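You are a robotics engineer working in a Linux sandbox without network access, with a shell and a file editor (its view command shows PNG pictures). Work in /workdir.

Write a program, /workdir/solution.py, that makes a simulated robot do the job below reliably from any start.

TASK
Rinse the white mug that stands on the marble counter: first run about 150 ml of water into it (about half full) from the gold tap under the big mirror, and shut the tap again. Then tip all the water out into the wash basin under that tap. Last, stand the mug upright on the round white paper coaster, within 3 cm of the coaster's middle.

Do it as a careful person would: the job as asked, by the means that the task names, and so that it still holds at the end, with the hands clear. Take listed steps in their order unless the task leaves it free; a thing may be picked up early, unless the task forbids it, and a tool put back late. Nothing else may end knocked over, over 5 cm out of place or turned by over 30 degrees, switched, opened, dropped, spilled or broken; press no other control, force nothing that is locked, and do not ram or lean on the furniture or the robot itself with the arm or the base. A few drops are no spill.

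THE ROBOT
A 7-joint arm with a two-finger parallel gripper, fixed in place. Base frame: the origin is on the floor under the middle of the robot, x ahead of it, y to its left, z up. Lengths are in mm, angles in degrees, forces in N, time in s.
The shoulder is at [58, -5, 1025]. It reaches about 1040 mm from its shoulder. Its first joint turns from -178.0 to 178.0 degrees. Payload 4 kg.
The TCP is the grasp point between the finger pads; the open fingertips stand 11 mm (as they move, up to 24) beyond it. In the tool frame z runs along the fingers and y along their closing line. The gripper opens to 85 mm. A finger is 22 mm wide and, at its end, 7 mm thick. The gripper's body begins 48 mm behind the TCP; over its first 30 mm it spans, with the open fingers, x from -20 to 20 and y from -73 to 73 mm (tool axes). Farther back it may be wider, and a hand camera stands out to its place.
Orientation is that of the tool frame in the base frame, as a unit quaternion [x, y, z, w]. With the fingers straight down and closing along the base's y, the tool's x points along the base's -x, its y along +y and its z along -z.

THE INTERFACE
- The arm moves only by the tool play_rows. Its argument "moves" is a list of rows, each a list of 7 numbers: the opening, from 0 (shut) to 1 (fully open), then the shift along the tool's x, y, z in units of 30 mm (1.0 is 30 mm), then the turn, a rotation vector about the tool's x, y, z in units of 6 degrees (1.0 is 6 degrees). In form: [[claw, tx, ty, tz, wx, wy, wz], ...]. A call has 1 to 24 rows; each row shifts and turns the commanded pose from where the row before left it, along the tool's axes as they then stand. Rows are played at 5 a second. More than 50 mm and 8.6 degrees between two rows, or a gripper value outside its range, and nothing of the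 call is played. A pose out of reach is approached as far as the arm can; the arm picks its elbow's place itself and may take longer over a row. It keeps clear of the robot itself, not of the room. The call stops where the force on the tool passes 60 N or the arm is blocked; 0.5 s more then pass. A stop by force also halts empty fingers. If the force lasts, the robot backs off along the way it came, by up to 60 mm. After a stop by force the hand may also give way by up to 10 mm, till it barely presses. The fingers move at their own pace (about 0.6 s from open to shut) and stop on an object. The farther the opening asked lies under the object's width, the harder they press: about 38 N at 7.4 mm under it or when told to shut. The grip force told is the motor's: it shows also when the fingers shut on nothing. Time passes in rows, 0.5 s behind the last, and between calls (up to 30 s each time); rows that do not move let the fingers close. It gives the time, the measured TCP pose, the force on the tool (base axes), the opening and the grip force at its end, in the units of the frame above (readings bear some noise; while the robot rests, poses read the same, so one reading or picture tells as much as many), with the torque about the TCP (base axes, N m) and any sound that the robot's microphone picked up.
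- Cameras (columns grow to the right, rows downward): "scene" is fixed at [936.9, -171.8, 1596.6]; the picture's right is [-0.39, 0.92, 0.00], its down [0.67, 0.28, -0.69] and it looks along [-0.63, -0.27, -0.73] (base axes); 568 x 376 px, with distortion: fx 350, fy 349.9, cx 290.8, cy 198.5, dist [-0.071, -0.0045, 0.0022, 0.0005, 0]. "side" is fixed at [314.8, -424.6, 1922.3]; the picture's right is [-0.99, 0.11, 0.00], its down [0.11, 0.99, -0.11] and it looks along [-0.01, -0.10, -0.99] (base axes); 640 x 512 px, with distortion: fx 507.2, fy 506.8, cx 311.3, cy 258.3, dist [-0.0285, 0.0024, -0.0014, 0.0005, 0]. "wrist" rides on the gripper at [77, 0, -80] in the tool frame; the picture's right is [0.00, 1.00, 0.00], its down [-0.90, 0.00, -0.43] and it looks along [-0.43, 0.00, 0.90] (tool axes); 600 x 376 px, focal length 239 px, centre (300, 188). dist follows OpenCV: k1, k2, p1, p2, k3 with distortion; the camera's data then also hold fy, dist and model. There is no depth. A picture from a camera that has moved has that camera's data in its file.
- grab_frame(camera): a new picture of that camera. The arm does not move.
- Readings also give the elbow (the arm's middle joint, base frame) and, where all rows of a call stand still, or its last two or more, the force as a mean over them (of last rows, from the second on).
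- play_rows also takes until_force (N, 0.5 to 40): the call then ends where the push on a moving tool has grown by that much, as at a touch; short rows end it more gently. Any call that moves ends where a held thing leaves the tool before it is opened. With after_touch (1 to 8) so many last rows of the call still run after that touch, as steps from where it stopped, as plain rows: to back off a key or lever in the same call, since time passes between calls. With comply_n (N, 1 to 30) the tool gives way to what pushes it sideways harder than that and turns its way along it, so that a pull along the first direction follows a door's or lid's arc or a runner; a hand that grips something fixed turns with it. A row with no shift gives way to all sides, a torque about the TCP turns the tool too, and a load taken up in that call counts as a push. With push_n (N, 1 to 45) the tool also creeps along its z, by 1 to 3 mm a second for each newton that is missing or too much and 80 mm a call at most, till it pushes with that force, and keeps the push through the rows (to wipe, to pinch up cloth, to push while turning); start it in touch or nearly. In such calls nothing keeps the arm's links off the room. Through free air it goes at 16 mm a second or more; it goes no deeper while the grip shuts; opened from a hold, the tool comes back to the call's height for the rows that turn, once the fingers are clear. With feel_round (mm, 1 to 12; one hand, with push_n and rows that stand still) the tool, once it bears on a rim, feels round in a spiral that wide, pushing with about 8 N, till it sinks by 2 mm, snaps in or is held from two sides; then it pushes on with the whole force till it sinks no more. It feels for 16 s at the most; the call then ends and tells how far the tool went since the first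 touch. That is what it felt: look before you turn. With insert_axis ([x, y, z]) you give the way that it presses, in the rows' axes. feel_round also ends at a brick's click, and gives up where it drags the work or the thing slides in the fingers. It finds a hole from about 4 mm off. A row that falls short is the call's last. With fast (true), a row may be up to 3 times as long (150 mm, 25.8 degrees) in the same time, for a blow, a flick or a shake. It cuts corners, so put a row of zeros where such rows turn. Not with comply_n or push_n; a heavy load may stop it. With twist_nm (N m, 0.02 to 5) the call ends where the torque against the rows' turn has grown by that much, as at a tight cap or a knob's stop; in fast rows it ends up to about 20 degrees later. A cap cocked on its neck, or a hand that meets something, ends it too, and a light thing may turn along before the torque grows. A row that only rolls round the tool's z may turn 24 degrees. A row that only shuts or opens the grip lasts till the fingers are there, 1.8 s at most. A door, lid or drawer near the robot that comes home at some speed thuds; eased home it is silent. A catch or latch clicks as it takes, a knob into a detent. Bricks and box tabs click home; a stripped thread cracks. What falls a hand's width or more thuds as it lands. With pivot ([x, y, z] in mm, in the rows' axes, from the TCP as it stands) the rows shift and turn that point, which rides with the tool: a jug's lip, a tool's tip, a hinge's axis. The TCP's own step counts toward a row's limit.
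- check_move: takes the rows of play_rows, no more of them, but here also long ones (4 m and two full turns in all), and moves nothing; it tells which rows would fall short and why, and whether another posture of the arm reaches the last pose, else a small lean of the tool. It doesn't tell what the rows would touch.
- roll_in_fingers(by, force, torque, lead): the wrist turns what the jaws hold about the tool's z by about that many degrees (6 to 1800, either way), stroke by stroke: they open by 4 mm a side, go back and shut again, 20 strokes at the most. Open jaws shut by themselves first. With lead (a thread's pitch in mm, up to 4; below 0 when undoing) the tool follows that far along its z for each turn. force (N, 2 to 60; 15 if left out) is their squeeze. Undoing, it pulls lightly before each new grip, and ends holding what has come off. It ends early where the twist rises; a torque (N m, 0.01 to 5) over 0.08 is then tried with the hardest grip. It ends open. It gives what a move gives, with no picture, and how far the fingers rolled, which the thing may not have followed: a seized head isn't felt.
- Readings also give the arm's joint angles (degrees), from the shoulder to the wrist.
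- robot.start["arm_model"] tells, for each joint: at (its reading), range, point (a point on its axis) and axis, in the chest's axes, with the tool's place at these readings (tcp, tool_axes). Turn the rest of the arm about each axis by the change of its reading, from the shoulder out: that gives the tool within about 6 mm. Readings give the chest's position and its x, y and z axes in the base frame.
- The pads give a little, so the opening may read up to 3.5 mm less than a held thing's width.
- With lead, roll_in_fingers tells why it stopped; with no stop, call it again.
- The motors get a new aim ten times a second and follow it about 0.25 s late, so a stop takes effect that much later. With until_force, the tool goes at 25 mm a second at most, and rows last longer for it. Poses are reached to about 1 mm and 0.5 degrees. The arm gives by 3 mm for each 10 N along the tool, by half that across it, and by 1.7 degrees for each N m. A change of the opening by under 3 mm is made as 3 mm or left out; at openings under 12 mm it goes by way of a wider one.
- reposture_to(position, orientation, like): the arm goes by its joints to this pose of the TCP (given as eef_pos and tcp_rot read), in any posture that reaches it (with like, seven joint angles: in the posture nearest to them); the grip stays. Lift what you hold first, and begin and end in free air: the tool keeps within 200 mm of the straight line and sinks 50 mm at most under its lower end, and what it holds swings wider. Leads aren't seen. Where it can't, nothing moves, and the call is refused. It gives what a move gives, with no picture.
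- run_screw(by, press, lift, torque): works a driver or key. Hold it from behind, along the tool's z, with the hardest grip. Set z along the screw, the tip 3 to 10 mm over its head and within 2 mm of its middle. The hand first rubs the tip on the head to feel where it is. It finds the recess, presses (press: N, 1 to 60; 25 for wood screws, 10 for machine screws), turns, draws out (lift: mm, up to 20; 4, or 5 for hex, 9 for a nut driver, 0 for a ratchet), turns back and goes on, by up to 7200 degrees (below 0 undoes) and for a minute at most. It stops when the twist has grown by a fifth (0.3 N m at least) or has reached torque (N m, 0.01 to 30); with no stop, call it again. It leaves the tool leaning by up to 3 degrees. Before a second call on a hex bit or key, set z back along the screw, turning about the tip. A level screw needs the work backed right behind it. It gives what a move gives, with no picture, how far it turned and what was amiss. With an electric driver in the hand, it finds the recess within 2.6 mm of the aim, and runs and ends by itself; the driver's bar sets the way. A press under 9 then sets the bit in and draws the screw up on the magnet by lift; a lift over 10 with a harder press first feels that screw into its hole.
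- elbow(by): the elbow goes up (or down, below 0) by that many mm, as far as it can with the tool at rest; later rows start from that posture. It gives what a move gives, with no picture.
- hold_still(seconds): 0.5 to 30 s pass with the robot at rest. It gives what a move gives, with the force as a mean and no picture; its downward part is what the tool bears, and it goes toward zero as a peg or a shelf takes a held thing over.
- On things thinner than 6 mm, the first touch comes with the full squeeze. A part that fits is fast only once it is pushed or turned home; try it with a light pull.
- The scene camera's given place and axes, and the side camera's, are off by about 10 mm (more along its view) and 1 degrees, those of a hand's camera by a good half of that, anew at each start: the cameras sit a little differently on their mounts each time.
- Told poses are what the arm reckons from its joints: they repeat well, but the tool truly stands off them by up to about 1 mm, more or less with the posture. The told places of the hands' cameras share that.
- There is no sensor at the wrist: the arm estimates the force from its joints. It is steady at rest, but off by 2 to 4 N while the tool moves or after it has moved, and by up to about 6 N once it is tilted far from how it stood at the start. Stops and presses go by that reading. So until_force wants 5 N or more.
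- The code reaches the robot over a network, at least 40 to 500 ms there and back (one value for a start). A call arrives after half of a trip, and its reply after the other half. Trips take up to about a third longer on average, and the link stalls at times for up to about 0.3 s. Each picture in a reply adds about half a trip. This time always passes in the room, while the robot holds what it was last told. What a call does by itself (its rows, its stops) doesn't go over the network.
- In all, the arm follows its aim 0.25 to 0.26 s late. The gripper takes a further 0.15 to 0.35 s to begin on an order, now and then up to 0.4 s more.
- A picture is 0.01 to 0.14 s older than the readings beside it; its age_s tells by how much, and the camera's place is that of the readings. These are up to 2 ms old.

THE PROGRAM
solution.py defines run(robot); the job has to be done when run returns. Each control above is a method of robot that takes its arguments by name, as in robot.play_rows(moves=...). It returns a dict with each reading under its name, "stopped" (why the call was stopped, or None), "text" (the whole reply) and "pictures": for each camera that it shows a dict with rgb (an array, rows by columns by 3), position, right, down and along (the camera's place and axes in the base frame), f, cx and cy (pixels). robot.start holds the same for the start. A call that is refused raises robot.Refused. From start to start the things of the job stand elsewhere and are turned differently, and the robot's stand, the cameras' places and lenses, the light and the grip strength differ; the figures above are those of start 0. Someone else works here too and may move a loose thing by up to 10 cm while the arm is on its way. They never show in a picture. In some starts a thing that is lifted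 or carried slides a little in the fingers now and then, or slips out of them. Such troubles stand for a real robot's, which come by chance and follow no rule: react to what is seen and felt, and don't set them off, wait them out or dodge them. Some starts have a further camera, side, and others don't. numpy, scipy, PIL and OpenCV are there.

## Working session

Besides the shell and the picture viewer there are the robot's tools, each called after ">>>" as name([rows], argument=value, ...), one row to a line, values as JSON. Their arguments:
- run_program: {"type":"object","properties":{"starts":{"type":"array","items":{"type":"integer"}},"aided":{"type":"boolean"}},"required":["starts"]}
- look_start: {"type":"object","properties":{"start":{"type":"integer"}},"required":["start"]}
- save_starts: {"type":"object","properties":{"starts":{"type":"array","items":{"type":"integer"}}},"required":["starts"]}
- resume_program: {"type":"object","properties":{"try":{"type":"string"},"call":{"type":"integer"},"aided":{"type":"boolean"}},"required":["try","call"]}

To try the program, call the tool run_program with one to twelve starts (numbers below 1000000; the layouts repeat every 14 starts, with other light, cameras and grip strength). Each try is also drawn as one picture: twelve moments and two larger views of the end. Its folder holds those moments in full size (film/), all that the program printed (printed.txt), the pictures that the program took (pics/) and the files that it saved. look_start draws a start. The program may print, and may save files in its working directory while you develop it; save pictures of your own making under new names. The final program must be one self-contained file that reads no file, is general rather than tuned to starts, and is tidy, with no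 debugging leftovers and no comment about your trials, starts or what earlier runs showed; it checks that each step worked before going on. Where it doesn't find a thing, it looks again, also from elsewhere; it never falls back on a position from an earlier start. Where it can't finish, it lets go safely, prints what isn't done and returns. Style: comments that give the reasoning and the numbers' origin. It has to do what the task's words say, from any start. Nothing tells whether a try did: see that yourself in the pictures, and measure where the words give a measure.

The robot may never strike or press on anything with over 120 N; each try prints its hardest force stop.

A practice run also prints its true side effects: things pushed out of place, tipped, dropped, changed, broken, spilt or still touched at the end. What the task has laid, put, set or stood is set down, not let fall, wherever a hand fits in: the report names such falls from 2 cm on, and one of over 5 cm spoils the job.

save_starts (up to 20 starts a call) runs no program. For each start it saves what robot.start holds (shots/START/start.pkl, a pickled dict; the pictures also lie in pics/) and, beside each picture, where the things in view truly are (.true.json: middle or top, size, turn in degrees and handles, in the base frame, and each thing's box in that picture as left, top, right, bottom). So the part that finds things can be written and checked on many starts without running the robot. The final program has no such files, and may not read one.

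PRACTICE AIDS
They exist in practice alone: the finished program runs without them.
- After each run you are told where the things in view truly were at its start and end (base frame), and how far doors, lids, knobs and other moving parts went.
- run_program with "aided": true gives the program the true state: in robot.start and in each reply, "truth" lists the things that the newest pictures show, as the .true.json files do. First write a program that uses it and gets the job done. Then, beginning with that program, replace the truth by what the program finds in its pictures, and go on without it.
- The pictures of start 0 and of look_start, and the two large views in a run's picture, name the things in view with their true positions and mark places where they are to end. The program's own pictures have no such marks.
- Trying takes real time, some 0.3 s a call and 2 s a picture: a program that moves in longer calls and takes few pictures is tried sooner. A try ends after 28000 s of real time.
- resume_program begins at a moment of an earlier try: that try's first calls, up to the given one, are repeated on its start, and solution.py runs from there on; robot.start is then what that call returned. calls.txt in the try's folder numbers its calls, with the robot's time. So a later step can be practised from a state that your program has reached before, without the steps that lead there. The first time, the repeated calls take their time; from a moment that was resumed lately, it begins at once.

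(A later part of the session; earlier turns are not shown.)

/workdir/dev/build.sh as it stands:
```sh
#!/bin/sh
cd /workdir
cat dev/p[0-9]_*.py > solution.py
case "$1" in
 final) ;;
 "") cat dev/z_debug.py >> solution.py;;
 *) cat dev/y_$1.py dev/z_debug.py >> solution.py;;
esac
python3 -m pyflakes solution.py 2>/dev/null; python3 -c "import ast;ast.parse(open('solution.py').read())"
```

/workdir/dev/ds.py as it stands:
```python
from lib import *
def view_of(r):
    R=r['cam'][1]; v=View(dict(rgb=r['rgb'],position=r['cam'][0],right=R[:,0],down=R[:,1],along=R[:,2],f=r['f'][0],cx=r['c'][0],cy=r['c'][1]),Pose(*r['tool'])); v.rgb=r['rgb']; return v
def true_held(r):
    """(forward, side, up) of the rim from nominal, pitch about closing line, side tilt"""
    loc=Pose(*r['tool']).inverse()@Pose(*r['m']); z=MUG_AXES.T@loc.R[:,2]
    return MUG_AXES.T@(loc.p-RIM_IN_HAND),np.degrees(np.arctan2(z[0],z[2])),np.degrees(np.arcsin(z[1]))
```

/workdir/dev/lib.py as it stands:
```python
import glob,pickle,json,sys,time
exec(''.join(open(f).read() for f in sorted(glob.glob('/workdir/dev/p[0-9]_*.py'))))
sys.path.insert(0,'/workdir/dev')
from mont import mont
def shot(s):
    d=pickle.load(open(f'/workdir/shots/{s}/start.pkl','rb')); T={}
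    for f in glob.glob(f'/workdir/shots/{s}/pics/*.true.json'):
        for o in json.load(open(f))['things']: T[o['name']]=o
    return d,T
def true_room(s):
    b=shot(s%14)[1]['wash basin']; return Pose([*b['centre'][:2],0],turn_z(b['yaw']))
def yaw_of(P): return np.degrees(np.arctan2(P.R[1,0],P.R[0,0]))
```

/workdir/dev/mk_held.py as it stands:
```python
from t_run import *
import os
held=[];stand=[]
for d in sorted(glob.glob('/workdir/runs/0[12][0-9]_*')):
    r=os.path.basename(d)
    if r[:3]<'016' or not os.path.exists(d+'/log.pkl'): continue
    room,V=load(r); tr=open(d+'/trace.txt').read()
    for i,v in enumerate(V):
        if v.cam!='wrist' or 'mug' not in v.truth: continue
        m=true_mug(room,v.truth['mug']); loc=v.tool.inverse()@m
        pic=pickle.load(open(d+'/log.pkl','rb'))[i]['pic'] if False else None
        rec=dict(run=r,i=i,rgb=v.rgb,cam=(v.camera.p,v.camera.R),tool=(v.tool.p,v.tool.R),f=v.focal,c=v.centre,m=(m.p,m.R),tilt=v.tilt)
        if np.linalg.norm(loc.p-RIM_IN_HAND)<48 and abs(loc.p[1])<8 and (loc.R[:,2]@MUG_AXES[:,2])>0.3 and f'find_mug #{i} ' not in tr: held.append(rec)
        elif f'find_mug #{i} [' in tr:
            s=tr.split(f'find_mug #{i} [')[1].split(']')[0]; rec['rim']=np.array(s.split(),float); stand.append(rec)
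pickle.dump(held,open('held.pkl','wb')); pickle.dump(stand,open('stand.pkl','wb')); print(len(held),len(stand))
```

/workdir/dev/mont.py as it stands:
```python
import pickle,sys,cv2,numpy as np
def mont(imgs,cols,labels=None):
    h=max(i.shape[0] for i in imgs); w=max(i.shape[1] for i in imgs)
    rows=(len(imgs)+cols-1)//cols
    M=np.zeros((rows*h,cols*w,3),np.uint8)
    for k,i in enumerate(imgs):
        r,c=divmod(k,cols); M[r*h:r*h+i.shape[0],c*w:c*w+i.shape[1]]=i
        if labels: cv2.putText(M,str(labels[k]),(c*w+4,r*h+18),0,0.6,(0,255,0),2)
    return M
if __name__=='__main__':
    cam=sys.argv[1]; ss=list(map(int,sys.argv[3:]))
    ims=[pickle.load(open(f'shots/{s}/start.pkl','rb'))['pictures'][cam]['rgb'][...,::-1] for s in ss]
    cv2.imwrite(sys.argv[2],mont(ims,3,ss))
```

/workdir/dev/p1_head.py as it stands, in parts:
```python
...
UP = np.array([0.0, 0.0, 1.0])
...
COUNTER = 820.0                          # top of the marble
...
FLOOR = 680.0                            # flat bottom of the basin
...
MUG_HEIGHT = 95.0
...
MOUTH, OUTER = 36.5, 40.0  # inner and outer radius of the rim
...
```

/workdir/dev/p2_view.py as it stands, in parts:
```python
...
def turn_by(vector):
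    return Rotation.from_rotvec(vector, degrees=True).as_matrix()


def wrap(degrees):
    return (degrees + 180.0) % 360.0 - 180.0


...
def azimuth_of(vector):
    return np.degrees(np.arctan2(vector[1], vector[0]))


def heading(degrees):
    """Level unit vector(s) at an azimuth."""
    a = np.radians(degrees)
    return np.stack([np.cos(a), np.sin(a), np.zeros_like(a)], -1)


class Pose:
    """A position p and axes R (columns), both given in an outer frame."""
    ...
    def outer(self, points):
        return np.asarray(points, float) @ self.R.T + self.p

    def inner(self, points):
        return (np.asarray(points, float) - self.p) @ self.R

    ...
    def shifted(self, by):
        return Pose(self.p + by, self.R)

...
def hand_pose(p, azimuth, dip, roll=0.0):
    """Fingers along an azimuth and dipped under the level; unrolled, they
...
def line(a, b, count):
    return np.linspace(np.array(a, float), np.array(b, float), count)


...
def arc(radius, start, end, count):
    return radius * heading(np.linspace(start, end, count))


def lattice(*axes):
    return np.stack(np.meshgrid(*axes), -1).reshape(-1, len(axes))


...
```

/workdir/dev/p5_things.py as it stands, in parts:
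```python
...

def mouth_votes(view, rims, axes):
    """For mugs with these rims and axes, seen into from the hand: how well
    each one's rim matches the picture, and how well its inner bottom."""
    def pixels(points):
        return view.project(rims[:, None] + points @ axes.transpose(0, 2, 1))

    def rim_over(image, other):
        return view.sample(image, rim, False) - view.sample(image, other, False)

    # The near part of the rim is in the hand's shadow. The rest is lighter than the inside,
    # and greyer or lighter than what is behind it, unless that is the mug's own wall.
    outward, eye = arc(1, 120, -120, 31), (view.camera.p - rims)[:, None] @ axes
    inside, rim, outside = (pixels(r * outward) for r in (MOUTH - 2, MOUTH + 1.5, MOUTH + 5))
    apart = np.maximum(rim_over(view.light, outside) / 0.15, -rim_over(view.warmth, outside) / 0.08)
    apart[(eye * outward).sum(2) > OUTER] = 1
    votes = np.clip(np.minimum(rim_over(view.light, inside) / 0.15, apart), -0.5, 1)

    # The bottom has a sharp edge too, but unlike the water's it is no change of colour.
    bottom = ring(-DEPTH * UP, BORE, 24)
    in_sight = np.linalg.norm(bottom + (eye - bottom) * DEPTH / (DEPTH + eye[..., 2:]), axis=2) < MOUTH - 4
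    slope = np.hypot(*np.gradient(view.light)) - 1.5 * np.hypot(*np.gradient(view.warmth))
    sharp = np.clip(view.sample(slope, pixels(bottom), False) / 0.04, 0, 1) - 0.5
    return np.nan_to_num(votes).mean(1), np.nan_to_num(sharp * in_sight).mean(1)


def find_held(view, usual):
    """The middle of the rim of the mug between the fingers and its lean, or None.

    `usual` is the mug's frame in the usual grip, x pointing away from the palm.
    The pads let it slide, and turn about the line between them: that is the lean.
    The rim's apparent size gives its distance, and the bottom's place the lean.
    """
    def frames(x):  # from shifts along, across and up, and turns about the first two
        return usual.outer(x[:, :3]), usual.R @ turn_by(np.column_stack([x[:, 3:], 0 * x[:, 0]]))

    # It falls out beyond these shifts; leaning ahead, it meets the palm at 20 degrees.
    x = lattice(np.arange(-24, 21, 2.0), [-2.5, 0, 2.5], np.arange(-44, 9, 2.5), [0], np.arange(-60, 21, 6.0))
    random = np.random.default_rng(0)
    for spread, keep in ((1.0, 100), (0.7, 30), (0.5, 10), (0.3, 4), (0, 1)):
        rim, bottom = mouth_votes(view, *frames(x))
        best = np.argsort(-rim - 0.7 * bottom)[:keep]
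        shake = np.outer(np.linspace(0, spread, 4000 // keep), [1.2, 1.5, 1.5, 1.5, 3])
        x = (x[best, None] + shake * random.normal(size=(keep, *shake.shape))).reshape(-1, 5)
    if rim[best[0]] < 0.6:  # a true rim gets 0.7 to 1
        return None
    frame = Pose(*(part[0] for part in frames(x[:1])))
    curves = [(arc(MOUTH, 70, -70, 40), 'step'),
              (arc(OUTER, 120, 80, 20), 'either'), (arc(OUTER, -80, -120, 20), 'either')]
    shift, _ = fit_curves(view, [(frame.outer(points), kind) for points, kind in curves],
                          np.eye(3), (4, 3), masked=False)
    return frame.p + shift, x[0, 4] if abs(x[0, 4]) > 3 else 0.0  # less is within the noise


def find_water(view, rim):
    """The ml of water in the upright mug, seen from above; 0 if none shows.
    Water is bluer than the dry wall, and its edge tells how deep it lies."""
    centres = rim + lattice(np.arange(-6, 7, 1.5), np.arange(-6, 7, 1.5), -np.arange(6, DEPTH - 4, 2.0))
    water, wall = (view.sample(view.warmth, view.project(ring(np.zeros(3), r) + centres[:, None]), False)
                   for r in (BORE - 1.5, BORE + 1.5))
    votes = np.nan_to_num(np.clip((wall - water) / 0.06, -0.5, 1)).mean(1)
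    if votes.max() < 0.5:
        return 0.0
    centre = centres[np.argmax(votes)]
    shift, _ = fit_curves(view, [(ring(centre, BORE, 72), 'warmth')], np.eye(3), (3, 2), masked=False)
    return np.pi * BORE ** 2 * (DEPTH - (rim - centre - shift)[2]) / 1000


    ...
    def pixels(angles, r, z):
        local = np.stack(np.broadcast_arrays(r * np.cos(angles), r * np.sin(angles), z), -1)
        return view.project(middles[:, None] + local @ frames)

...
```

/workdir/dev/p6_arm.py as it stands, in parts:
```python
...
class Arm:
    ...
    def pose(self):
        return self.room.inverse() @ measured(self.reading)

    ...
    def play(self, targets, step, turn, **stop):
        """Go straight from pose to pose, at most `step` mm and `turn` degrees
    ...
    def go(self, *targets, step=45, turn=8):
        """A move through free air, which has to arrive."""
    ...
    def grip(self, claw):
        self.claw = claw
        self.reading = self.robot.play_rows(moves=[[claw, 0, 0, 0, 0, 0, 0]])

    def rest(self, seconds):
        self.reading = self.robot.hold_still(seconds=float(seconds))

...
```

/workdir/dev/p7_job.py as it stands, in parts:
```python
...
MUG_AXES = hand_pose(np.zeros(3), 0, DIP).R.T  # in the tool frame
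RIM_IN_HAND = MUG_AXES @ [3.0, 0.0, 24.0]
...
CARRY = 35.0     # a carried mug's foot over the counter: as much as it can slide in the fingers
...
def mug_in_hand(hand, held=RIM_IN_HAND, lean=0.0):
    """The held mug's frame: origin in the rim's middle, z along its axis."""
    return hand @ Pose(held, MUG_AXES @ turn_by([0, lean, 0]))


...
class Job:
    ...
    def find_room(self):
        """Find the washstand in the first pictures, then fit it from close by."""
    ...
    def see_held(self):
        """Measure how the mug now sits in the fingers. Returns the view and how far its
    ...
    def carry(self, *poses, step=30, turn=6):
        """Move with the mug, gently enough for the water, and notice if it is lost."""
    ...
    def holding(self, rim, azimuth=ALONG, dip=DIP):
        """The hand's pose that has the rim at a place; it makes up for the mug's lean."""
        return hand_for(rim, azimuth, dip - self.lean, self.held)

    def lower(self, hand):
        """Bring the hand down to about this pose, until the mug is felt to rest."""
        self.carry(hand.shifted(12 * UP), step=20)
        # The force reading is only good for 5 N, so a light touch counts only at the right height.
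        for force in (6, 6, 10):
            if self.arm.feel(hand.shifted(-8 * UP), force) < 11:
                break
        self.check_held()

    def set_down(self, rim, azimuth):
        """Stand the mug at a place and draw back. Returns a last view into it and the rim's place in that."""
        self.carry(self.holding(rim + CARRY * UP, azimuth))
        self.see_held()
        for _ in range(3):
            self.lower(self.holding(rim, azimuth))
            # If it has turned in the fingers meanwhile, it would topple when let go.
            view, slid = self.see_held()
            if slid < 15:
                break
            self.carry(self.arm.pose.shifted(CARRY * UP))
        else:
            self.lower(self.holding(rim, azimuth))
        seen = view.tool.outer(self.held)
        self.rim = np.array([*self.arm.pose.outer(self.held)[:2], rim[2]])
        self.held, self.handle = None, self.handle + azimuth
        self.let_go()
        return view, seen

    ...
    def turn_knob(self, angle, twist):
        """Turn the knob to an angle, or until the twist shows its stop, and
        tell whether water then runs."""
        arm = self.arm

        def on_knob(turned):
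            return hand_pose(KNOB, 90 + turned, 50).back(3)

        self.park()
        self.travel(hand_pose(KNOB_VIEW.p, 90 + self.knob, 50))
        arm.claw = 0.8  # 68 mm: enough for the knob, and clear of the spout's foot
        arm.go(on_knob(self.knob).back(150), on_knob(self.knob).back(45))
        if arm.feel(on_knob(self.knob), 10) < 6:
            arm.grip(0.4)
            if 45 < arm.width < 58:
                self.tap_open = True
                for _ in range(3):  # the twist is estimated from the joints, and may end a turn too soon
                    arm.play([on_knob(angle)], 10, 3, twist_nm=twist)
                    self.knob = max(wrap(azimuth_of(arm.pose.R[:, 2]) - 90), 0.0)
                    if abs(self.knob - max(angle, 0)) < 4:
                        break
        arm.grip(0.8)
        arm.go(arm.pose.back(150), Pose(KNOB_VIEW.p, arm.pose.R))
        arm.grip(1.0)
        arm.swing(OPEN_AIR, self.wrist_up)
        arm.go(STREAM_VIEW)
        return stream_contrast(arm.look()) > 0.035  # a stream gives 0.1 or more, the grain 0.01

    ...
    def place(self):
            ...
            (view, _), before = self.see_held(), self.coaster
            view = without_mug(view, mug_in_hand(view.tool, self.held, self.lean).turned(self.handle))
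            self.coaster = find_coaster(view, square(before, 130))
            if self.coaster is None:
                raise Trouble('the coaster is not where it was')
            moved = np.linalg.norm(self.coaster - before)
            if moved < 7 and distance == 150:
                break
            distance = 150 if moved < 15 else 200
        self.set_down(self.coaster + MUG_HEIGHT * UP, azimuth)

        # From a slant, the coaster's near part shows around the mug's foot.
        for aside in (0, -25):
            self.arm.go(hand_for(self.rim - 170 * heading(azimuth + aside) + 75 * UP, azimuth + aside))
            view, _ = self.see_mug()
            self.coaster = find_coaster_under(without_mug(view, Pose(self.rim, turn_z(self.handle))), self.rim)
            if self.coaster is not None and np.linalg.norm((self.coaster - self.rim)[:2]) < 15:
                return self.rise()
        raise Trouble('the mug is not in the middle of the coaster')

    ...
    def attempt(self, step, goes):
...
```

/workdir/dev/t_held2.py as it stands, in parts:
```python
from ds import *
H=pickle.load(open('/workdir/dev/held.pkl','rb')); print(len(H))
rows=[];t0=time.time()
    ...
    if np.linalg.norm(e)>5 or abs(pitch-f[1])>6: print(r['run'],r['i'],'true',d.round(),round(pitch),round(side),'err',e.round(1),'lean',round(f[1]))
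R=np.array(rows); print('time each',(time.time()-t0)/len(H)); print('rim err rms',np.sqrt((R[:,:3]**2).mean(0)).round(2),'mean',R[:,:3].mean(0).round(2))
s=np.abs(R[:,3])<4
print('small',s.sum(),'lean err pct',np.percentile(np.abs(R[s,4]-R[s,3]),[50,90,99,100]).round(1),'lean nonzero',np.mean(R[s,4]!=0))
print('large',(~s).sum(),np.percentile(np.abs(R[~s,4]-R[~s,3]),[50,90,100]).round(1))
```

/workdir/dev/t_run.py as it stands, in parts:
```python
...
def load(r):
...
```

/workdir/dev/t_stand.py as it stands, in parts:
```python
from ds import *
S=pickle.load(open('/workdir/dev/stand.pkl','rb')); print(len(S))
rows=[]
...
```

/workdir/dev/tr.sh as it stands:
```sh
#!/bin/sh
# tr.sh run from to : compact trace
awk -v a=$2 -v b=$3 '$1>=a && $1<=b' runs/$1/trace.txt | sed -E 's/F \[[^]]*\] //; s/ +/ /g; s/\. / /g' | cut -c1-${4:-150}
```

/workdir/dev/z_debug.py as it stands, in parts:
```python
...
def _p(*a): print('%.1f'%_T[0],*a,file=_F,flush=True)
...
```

```bash
cd /workdir; cd dev && python3 mk_held.py && cd .. && grep -n -m3 '! inspect\|! take' runs/027_start57/trace.txt; t=$(grep -m1 '! inspect\|! take' runs/027_start57/trace.txt | cut -d' ' -f1); sh dev/tr.sh 027_start57 $(python3 -c "print($t-16,$t+10)") 150; echo; t=$(grep '> turn_knob -5' runs/027_start61/trace.txt | head -1| cut -d' ' -f1); awk -v a=$t '$1>=a && $1<=a+36' runs/027_start61/trace.txt | cut -c1-190
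```

```text
893 889
55:72.0 ! take the mug is not where it was
67:84.7 ! inspect the mug is not where it was
68:84.7 ! take the mug is not where it was
56.5 play_ 5 [119.7 -70.5 979.7] az140 w 85.1 0.0 q [-101, 41, 0, 85, -53, 81, 128] 
56.5 TRUE #4 mug [-668.4 -182 914.5] h-0 tilt 0
56.5 TRUE knob 19.0
56.5 stream_contrast #4 0.107 
56.5 < turn_knob True knob 19.5
56.5 > take 
56.5 > inspect 
59.1 play_ 6 [ 119.5 -200.6 1099.9] az140 w 85.1 0.0 q [-110, 26, 6, 89, -48, 99, 110] 
65.0 repos 0 [-584.2 -212.6 1100.4] az160 w 85.1 0.1 q [-2, 9, -4, 104, -34, 30, 48] 
66.4 play_ 3 [-584 -212.3 1055.5] az160 w 85.1 0.1 q [-6, 12, -8, 109, -43, 22, 58] 
66.4 TRUE #5 mug [-668.4 -182 914.5] h-0 tilt 0
66.4 find_mug #5 [-667.9 -181.8 915 ] 
66.4 find_handle #5 3.000 True ERR [0.5 0.2 0.5] axis 0 handle 3
68.9 play_ 4 [-593.1 -212.2 968.4] az158 w 85.1 0.1 q [-24, 25, -36, 116, -61, -1, 81] 
68.9 TRUE #6 mug [-668.4 -182 914.5] h-0 tilt 0
68.9 find_mug #6 [-668.1 -181.4 915 ] 
70.6 elbow 0 [-593.2 -212.1 968.6] az158 w 85.1 0.2 q [-24, 25, -36, 116, -61, -1, 81] 
72.0 play_ 3 [-619.2 -201.1 940.9] az158 w 85.1 0.1 q [-24, 33, -41, 114, -61, -8, 84] 
72.0 TRUE #7 mug [-667.2 -274.6 914.5] h2 tilt 0
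72.0 find_mug #7 None 
72.0 ! take the mug is not where it was
72.0 ! fill the mug is not where it was
72.0 > fill 
72.0 > search_mug 
72.0 > take 
72.0 > inspect 
77.2 elbow 0 [-619.3 -201.3 940.7] az158 w 85.1 0.0 q [-13, 28, -24, 114, 33, -4, -14] 
79.2 play_ 6 [-619 -201 1100.2] az158 w 85.1 0.1 q [-38, 22, -59, 98, 24, 27, -5] 

120.7 play_ 7 [  20.4 -148.9  829.6] az160 F [-0.09, 0.64, 2.22] w 85.2 0.1 q [-103, 46, -8, 105, -67, 42, 136]  
120.7    find_water #11 158.424 
120.7 > turn_knob -5 0.600
120.7 > park 
123.4 play_ 9 [  20.8 -200.9 1100.2] az160 F [-0.11, 2.12, 3.71] w 85.2 0.1 q [-97, 15, 3, 96, -49, 69, 74]  
126.2 repos 0 [ 129.4  -59.7 1080.1] az109 F [0.4, -0.4, 1.9] w 85.2 0.2 q [-94, 18, 1, 92, -27, 36, 42]  
128.8 play_ 9 [120.7 144.8 917.9] az109 F [0.75, -1.52, 1.17] w 68.4 0.0 q [-91, 54, 2, 58, -29, 33, 41]  
131.5 play_ 5 [111.  172.5 883.2] az109 F [0.7, -1.1, 1.9] w 68.4 0.0 q [-90, 60, 3, 51, -28, 34, 39]  
133.0 play_ 1 [112.7 172.7 883.3] az109 F [-0.19, -1.55, 2.51] w 50.8 28.5 q [-90, 60, 3, 51, -28, 34, 39]  
136.3 play_ 9 [112.4 172.7 883. ] az92 F [-0.8, -2.9, 1.8] w 50.8 29.1 q [-79, 59, 19, 54, -28, 29, 14] stopped in row 9: the torque grew by the amount asked; the commanded pose is now the m
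137.9 play_ 1 [112.4 172.6 882.9] az92 F [-0.02, -1.84, 1.83] w 68.4 0.0 q [-79, 59, 19, 54, -28, 29, 14]  
140.8 play_ 10 [ 129.5  -60.7 1080.6] az92 F [1.49, 0.45, 2.32] w 68.4 0.1 q [-67, 17, 26, 94, -17, 31, 13]  
142.3 play_ 1 [ 129.4  -60.5 1080.4] az92 F [1.91, -0.51, 1.87] w 85.2 0.1 q [-67, 17, 26, 94, -17, 31, 12]  
150.2 repos 0 [ 120.5  -70.2 1099.4] az140 F [0.9, -1.2, 2.5] w 85.2 0.1 q [-106, 25, 5, 89, 116, -62, -79]  
152.0 play_ 5 [120.3 -70.  979.8] az140 F [1.36, 0.36, 2.77] w 85.2 0.1 q [-109, 34, 1, 98, 106, -53, -59]  
152.0    TRUE #12 mug [ -55.3 -120.8  774.5] h-0 tilt 0
152.0    TRUE knob 0.6
152.0    stream_contrast #12 -0.004 
152.0 < turn_knob False knob 1.9
152.0 > inspect 
154.7 play_ 6 [  27.5 -150.7  915.7] az160 F [1.02, -0.2, 2.51] w 85.2 0.0 q [-100, 35, -1, 102, 119, -52, -57]  
154.7    TRUE #13 mug [ -55.3 -120.8  774.5] h-0 tilt 0
154.7    find_mug #13 [ -55.5 -120.8  775. ] 
154.7    find_handle #13 0.000 True ERR [-0.2  0.1  0.6] axis 0 handle 0
```

```bash
cd /workdir/dev && cat > t_held3.py <<'E'
from ds import *
H=pickle.load(open('/workdir/dev/held.pkl','rb'))
sel=[r for r in H if true_held(r)[0][2]<-12]
print(len(sel))
ims=[];labs=[]
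for r in sel:
    v=view_of(r); d,pitch,side=true_held(r); m=Pose(*r['m']); u=mug_in_hand(v.tool)
    R=u.R@turn_by([0,pitch,0])
    x=lattice(np.arange(-3,3.1,1),np.arange(-3,3.1,1),np.arange(-3,3.1,1))
    a,b=mouth_votes(v,m.p+x,np.repeat(R[None],len(x),0))
    r['a']=a.max(); r['d']=d; r['pitch']=pitch
for lo,hi in ((-18,-12),(-24,-18),(-30,-24),(-50,-30)):
    A=np.array([r['a'] for r in sel if lo<=r['d'][2]<hi]); print(lo,hi,len(A),np.percentile(A,[0,10,50,100]).round(2))
low=sorted(sel,key=lambda r:r['a']); seen=set()
for r in low:
    if r['run'] in seen and len(seen)<6: continue
    seen.add(r['run'])
    ims.append(cv2.resize(r['rgb'][130:376,160:440,::-1],None,fx=1.4,fy=1.4)); labs.append('%s %d u%.0f p%.0f a%.2f'%(r['run'][9:],r['i'],r['d'][2],r['pitch'],r['a']))
    if len(ims)==9: break
cv2.imwrite('/workdir/view/a.png',mont(ims,3,labs))
E
python3 t_held3.py
```

```text
165
-18 -12 40 [0.62 0.69 0.94 1.  ]
-24 -18 24 [0.39 0.84 0.95 1.  ]
-30 -24 42 [0.41 0.47 0.77 0.99]
-50 -30 59 [0.28 0.5  0.83 0.98]
```

View /workdir/view/a.png

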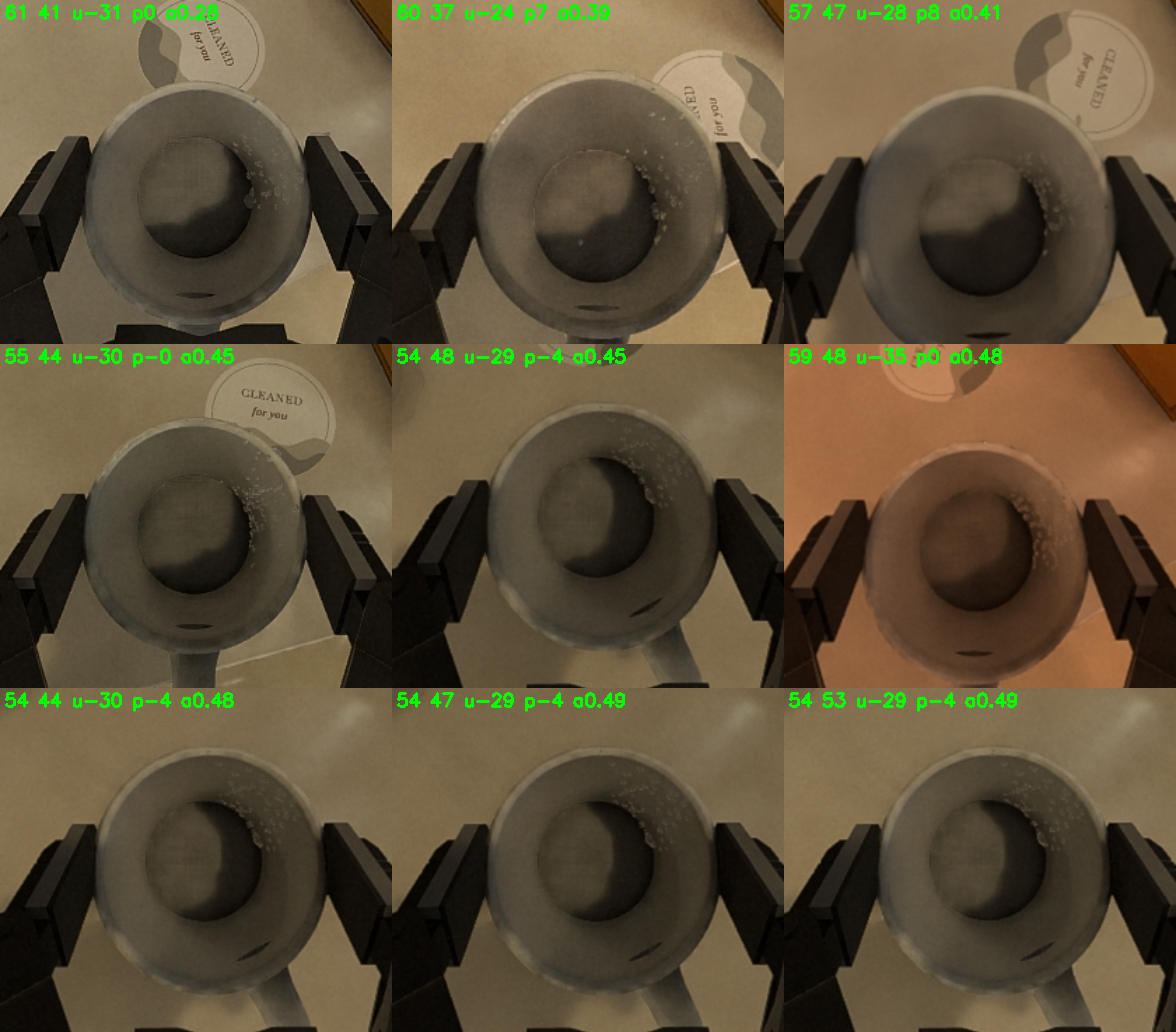

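```bash
cd /workdir/dev && cat > t_held4.py <<'E'
from ds import *
import lib, sys
W=float(sys.argv[1]); ALL=len(sys.argv)>2
src=open('p5_things.py').read()
a=src.index('def mouth_votes'); b=src.index('def find_water')
code=src[a:b].replace("votes = np.clip(np.minimum(rim_over(view.light, inside) / 0.15, apart), -0.5, 1)",
 "lighter=rim_over(view.light, inside) / 0.15\n    outline=np.where((eye * outward).sum(2) > OUTER, lighter, apart)\n    votes = (1-W)*np.clip(np.minimum(lighter, apart), -0.5, 1)+W*np.clip(outline,-0.5,1)")
code=code.replace("if rim[best[0]] < 0.6:","SC[0]=rim[best[0]]\n    if False:")
SC=[0]; exec(code)
H=pickle.load(open('/workdir/dev/held.pkl','rb'))
sel=[r for k,r in enumerate(H) if ALL or true_held(r)[0][2]<-18 or abs(true_held(r)[1])>10 or k%12==0]
rows=[]
for r in sel:
    v=view_of(r); d,pitch,side=true_held(r)
    f=find_held(v,mug_in_hand(v.tool))
    e=MUG_AXES.T@(v.tool.R.T@(f[0]-r['m'][0]))
    rows.append((*e,pitch,f[1],SC[0]))
    if np.linalg.norm(e)>7 or abs(pitch-f[1])>9: print(r['run'],r['i'],'true',d.round(),round(pitch),round(side),'err',e.round(1),'lean',round(f[1]),'score %.2f'%SC[0])
R=np.array(rows); print('W',W,len(R),'rim err rms',np.sqrt((R[:,:3]**2).mean(0)).round(2),'lean err',np.percentile(np.abs(R[:,4]-R[:,3]),[50,90,99]).round(1),'score',np.percentile(R[:,5],[0,1,5,50]).round(2))
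E
export OMP_NUM_THREADS=1 OPENBLAS_NUM_THREADS=1; (python3 t_held4.py 0 > /tmp/a0 &  python3 t_held4.py 0.5 > /tmp/a1; wait); cat /tmp/a0 /tmp/a1
```

```text
027_start57 51 true [  2.   0. -29.] 0 0 err [  8.4  -2.1 -11.5] lean -60 score 0.72
027_start60 37 true [  1.  -1. -24.] 7 0 err [ 2.3 -0.3 -7.2] lean -57 score 0.72
027_start60 41 true [ -0.  -0. -32.] 0 0 err [ 10.   -1.  -11.7] lean -62 score 0.72
W 0.0 232 rim err rms [1.42 1.52 1.88] lean err [ 0.4  1.9 44.1] score [0.39 0.48 0.51 0.93]
025_start3 17 true [-10.   6.  -4.] -37 7 err [-1.  -7.  -0.1] lean -39 score 0.95
W 0.5 232 rim err rms [1.14 1.54 1.5 ] lean err [0.4 1.9 7. ] score [0.59 0.63 0.69 0.96]
```

```bash
cd /workdir/dev && python3 - <<'E'
s=open('p5_things.py').read()
old=s[s.index("    # The near part of the rim is in the hand's shadow. The rest"):s.index("    # The bottom has a sharp edge too")]
new='''    # The near part of the rim is in the hand's shadow. The rest is mostly lighter than the
    # inside, and greyer or lighter than what is behind it, unless that is the mug's own wall.
    outward, eye = arc(1, 120, -120, 31), (view.camera.p - rims)[:, None] @ axes
    inside, rim, outside = (pixels(r * outward) for r in (MOUTH - 2, MOUTH + 1.5, MOUTH + 5))
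    lighter = rim_over(view.light, inside) / 0.15
    apart = np.maximum(rim_over(view.light, outside) / 0.15, -rim_over(view.warmth, outside) / 0.08)
    apart = np.where((eye * outward).sum(2) > OUTER, lighter, apart)
    votes = np.clip([np.minimum(lighter, apart), apart], -0.5, 1).mean(0)

'''
s=s.replace(old,new)
open('p5_things.py','w').write(s)
E
cat > t_held5.py <<'E'
from ds import *
import sys
src=open('p5_things.py').read()
a=src.index('def mouth_votes'); b=src.index('def find_water')
import re
code=re.sub(r"if rim\[best\[0\]\] < [0-9.]+:","SC[0]=rim[best[0]]\n    if False:",src[a:b]); SC=[0]; exec(code)
if sys.argv[1]=='neg':
    S=pickle.load(open('stand.pkl','rb')); out=[]
    for r in S[::4]:
        v=view_of(r); f=find_held(v,mug_in_hand(v.tool)); out.append((SC[0],np.linalg.norm(v.tool.outer(RIM_IN_HAND)-r['m'][0]),np.linalg.norm(v.tool.inner(f[0])-RIM_IN_HAND),f[1]))
    o=np.array(out)
    for lo,hi in ((0,90),(90,130),(130,999)):
        k=(o[:,1]>=lo)&(o[:,1]<hi); print(lo,hi,k.sum(),np.percentile(o[k,0],[5,50,95,100]).round(2),'passing pre-grip',((o[k,2]<7)&(abs(o[k,3])<12)&(o[k,0]>.45)).sum())
else:
    H=pickle.load(open('held.pkl','rb')); rows=[]
    for r in H:
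        v=view_of(r); d,pitch,side=true_held(r); f=find_held(v,mug_in_hand(v.tool))
        e=MUG_AXES.T@(v.tool.R.T@(f[0]-r['m'][0])); rows.append((*e,pitch,f[1],SC[0]))
        if np.linalg.norm(e)>6 or abs(pitch-f[1])>7: print(r['run'],r['i'],'true',d.round(),round(pitch),round(side),'err',e.round(1),'lean',round(f[1]),'score %.2f'%SC[0])
    R=np.array(rows); print(len(R),'rim err rms',np.sqrt((R[:,:3]**2).mean(0)).round(2),'lean err',np.percentile(np.abs(R[:,4]-R[:,3]),[50,90,99]).round(1),'score',np.percentile(R[:,5],[0,1,5,50]).round(2))
E
export OMP_NUM_THREADS=1 OPENBLAS_NUM_THREADS=1; (python3 t_held5.py neg > /tmp/a0 &  python3 t_held5.py pos > /tmp/a1; wait); cat /tmp/a0 /tmp/a1
```

```text
0 90 64 [0.4  0.46 0.56 0.61] passing pre-grip 0
90 130 51 [0.37 0.45 0.54 0.62] passing pre-grip 0
130 999 108 [0.41 0.48 0.59 0.63] passing pre-grip 0
024_start109 50 true [-11.  -2.  -8.] -41 -1 err [0.8 2.7 1.6] lean -49 score 0.91
024_start109 51 true [-11.  -2.  -8.] -41 -1 err [2.5 2.7 2.1] lean -33 score 0.89
025_start0 48 true [-12.  -3.   2.] -31 -4 err [-1.1  3.1  0.8] lean -39 score 0.91
025_start3 17 true [-10.   6.  -4.] -37 7 err [-1.  -7.  -0.1] lean -39 score 0.95
025_start8 35 true [-10.   6.   4.] -36 7 err [-0.5 -6.9  0.2] lean -35 score 0.94
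893 rim err rms [1.27 1.28 1.12] lean err [0.2 1.2 3.9] score [0.59 0.68 0.87 1.  ]
```

```bash
cd /workdir && python3 - <<'E'
import glob,re,collections
C=collections.Counter(); ex=[]
for f in sorted(glob.glob('runs/02[0-7]_*/trace.txt')):
    L=open(f).read().split('\n')
    for i,l in enumerate(L):
        if '> set_down' in l:
            z=float(l.split('[')[1].split(']')[0].split()[2]); seq=[]
            for m in L[i+1:i+22]:
                if ' play_ ' in m:
                    w=float(m.split(' w ')[1].split()[0])
                    if w>83: break
                    if 'stopped' in m or seq: seq.append((round(float(m.split('[')[1].split(']')[0].split()[2])-(z-24),1),'stopped' in m))
            C[sum(s for _,s in seq)]+=1
            if sum(s for _,s in seq)!=1: ex.append((f[5:17],l.split()[0],seq))
print(C); [print(e) for e in ex[:25]]
E
```

```text
Counter({1: 106, 3: 7, 0: 7})
('020_start29/', '243.8', [(3.1, True), (3.1, True), (3.0, True)])
('020_start38/', '182.4', [(2.1, True), (2.0, True), (2.0, True)])
('024_start109', '579.5', [(7.7, True), (7.9, True), (7.8, True)])
('024_start109', '690.9', [(6.1, True), (6.2, True), (6.1, True)])
('025_start0/t', '499.3', [(15.1, True), (15.1, True), (15.0, True)])
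('025_start12/', '96.8', [(8.2, True), (8.1, True), (8.1, True)])
('026_start54/', '327.7', [])
('026_start54/', '348.6', [])
('026_start54/', '369.4', [])
('026_start54/', '390.5', [])
('026_start54/', '410.2', [])
('026_start54/', '431.0', [])
('026_start54/', '454.9', [(40.4, True), (40.3, True), (40.2, True)])
('027_start54/', '376.9', [])
```

```bash
cd /workdir && python3 - <<'E'
s=open('dev/p5_things.py').read()
s=s.replace("    if rim[best[0]] < 0.6:  # a true rim gets 0.7 to 1\n","    if rim[best[0]] < 0.55:  # a true rim gets about 1, and 0.6 in the fingers' shadow\n")
open('dev/p5_things.py','w').write(s)
s=open('dev/p7_job.py').read()
def rep(a,b):
    global s
    assert s.count(a)==1,a
    s=s.replace(a,b)
rep('''        """Bring the hand down to about this pose, until the mug is felt to rest."""
        self.carry(hand.shifted(12 * UP), step=20)
''','''        """Bring the hand down to about this pose, until the mug is felt to rest.
        It feels all the way, since the mug may slide down in the fingers at any time."""
        self.carry(hand.shifted(CARRY * UP))
''')
rep('''            if slid < 15:
                break
            self.carry(self.arm.pose.shifted(CARRY * UP))
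        else:
            self.lower(self.holding(rim, azimuth))
''','''            if slid < 15:
                break
''')
rep('''            distance = 150 if moved < 15 else 200
        self.set_down(self.coaster + MUG_HEIGHT * UP, azimuth)
''','''            distance = 150 if moved < 15 else 200
        # A mug that slid down onto the counter would shove the coaster once it is within
        # 90 mm. From there on, the grip is looked at every 45 mm.
        rim = self.coaster + MUG_HEIGHT * UP
        for stop in line(ahead, rim + CARRY * UP, 11)[[4, 7]]:
            self.carry(self.holding(stop, azimuth))
            self.see_held()
        self.set_down(rim, azimuth)
''')
rep('''                for _ in range(3):  # the twist is estimated from the joints, and may end a turn too soon
                    arm.play([on_knob(angle)], 10, 3, twist_nm=twist)
                    self.knob = max(wrap(azimuth_of(arm.pose.R[:, 2]) - 90), 0.0)
                    if abs(self.knob - max(angle, 0)) < 4:
                        break
''','''                # The twist is estimated from the joints and may end a turn too soon,
                # so the stop counts only once a further go gains next to nothing.
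                for _ in range(4):
                    arm.play([on_knob(angle)], 10, 3, twist_nm=twist)
                    before, self.knob = self.knob, max(wrap(azimuth_of(arm.pose.R[:, 2]) - 90), 0.0)
                    if abs(self.knob - angle) < 4 or max(before, self.knob) < 4:
                        break
''')
open('dev/p7_job.py','w').write(s)
E
grep -n -A12 'The twist is estimated' dev/p7_job.py
```

```text
571:                # The twist is estimated from the joints and may end a turn too soon,
572-                # so the stop counts only once a further go gains next to nothing.
573-                for _ in range(4):
574-                    arm.play([on_knob(angle)], 10, 3, twist_nm=twist)
575-                    before, self.knob = self.knob, max(wrap(azimuth_of(arm.pose.R[:, 2]) - 90), 0.0)
576-                    if abs(self.knob - angle) < 4 or max(before, self.knob) < 4:
577-                        break
578-        arm.grip(0.8)
579-        arm.go(arm.pose.back(150), Pose(KNOB_VIEW.p, arm.pose.R))
580-        arm.grip(1.0)
581-        arm.swing(OPEN_AIR, self.wrist_up)
582-        arm.go(STREAM_VIEW)
583-        return stream_contrast(arm.look()) > 0.035  # a stream gives 0.1 or more, the grain 0.01
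```

```bash
cd /workdir && python3 - <<'E'
s=open('dev/p7_job.py').read()
s=s.replace("so the stop counts only once a further go gains next to nothing.","so the stop counts only when it is felt a second time.")
s=s.replace("if abs(self.knob - angle) < 4 or max(before, self.knob) < 4:","if abs(self.knob - angle) < 4 or (angle < 0 and before < 4):")
open('dev/p7_job.py','w').write(s)
E
cat > dev/y_slide.py <<'E'


# ======== practice harness: the mug is let slide or turn in the fingers at some steps ========
def run(robot):
    import random
    job=Job(robot); arm=job.arm
    rnd=random.Random(int(robot.start['eef_pos'][0]*10+robot.start['joint angles'][3]*100))
    def regrip(depth,dip):
        """Stand the mug where it is and take it badly, without the job knowing."""
        P=arm.pose; rim=P.outer(job.held); az=azimuth_of(P.R[:,2]); rim[2]=(COUNTER if rim[2]>900 else FLOOR)+MUG_HEIGHT
        job.lower(job.holding(rim,az)); arm.grip(1.0)
        arm.go(hand_pose(rim-depth*UP-3*heading(az),az,dip)); arm.grip(0.0)
        arm.go(arm.pose.shifted((0 if depth<0 else 35)*UP)); arm.go(Pose(arm.pose.p,P.R)); _p('REGRIP',depth,dip); print('REGRIP',round(depth),round(dip))
    see=job.see_held; n=[0]; when=rnd.randrange(0,5); kind=rnd.choice(('slide','turn'))
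    def see_held():
        if arm.pose.p[0]<-300 and job.coaster is not None:
            n[0]+=1
            if n[0]==when+1 and when in (0,1,2,4): regrip(*((rnd.uniform(-11,-5),45) if kind=='slide' else (24,rnd.uniform(60,80))))
        return see()
    job.see_held=see_held
    if when==3: when=4
    job.find_room()
    try:
        job.attempt(job.search_mug,3); job.attempt(job.search_coaster,3); job.attempt(job.place,6); print('placed')
    except Trouble as e: print('FAILED',e)
E
dev/build.sh slide
```

```text
(no output)
```

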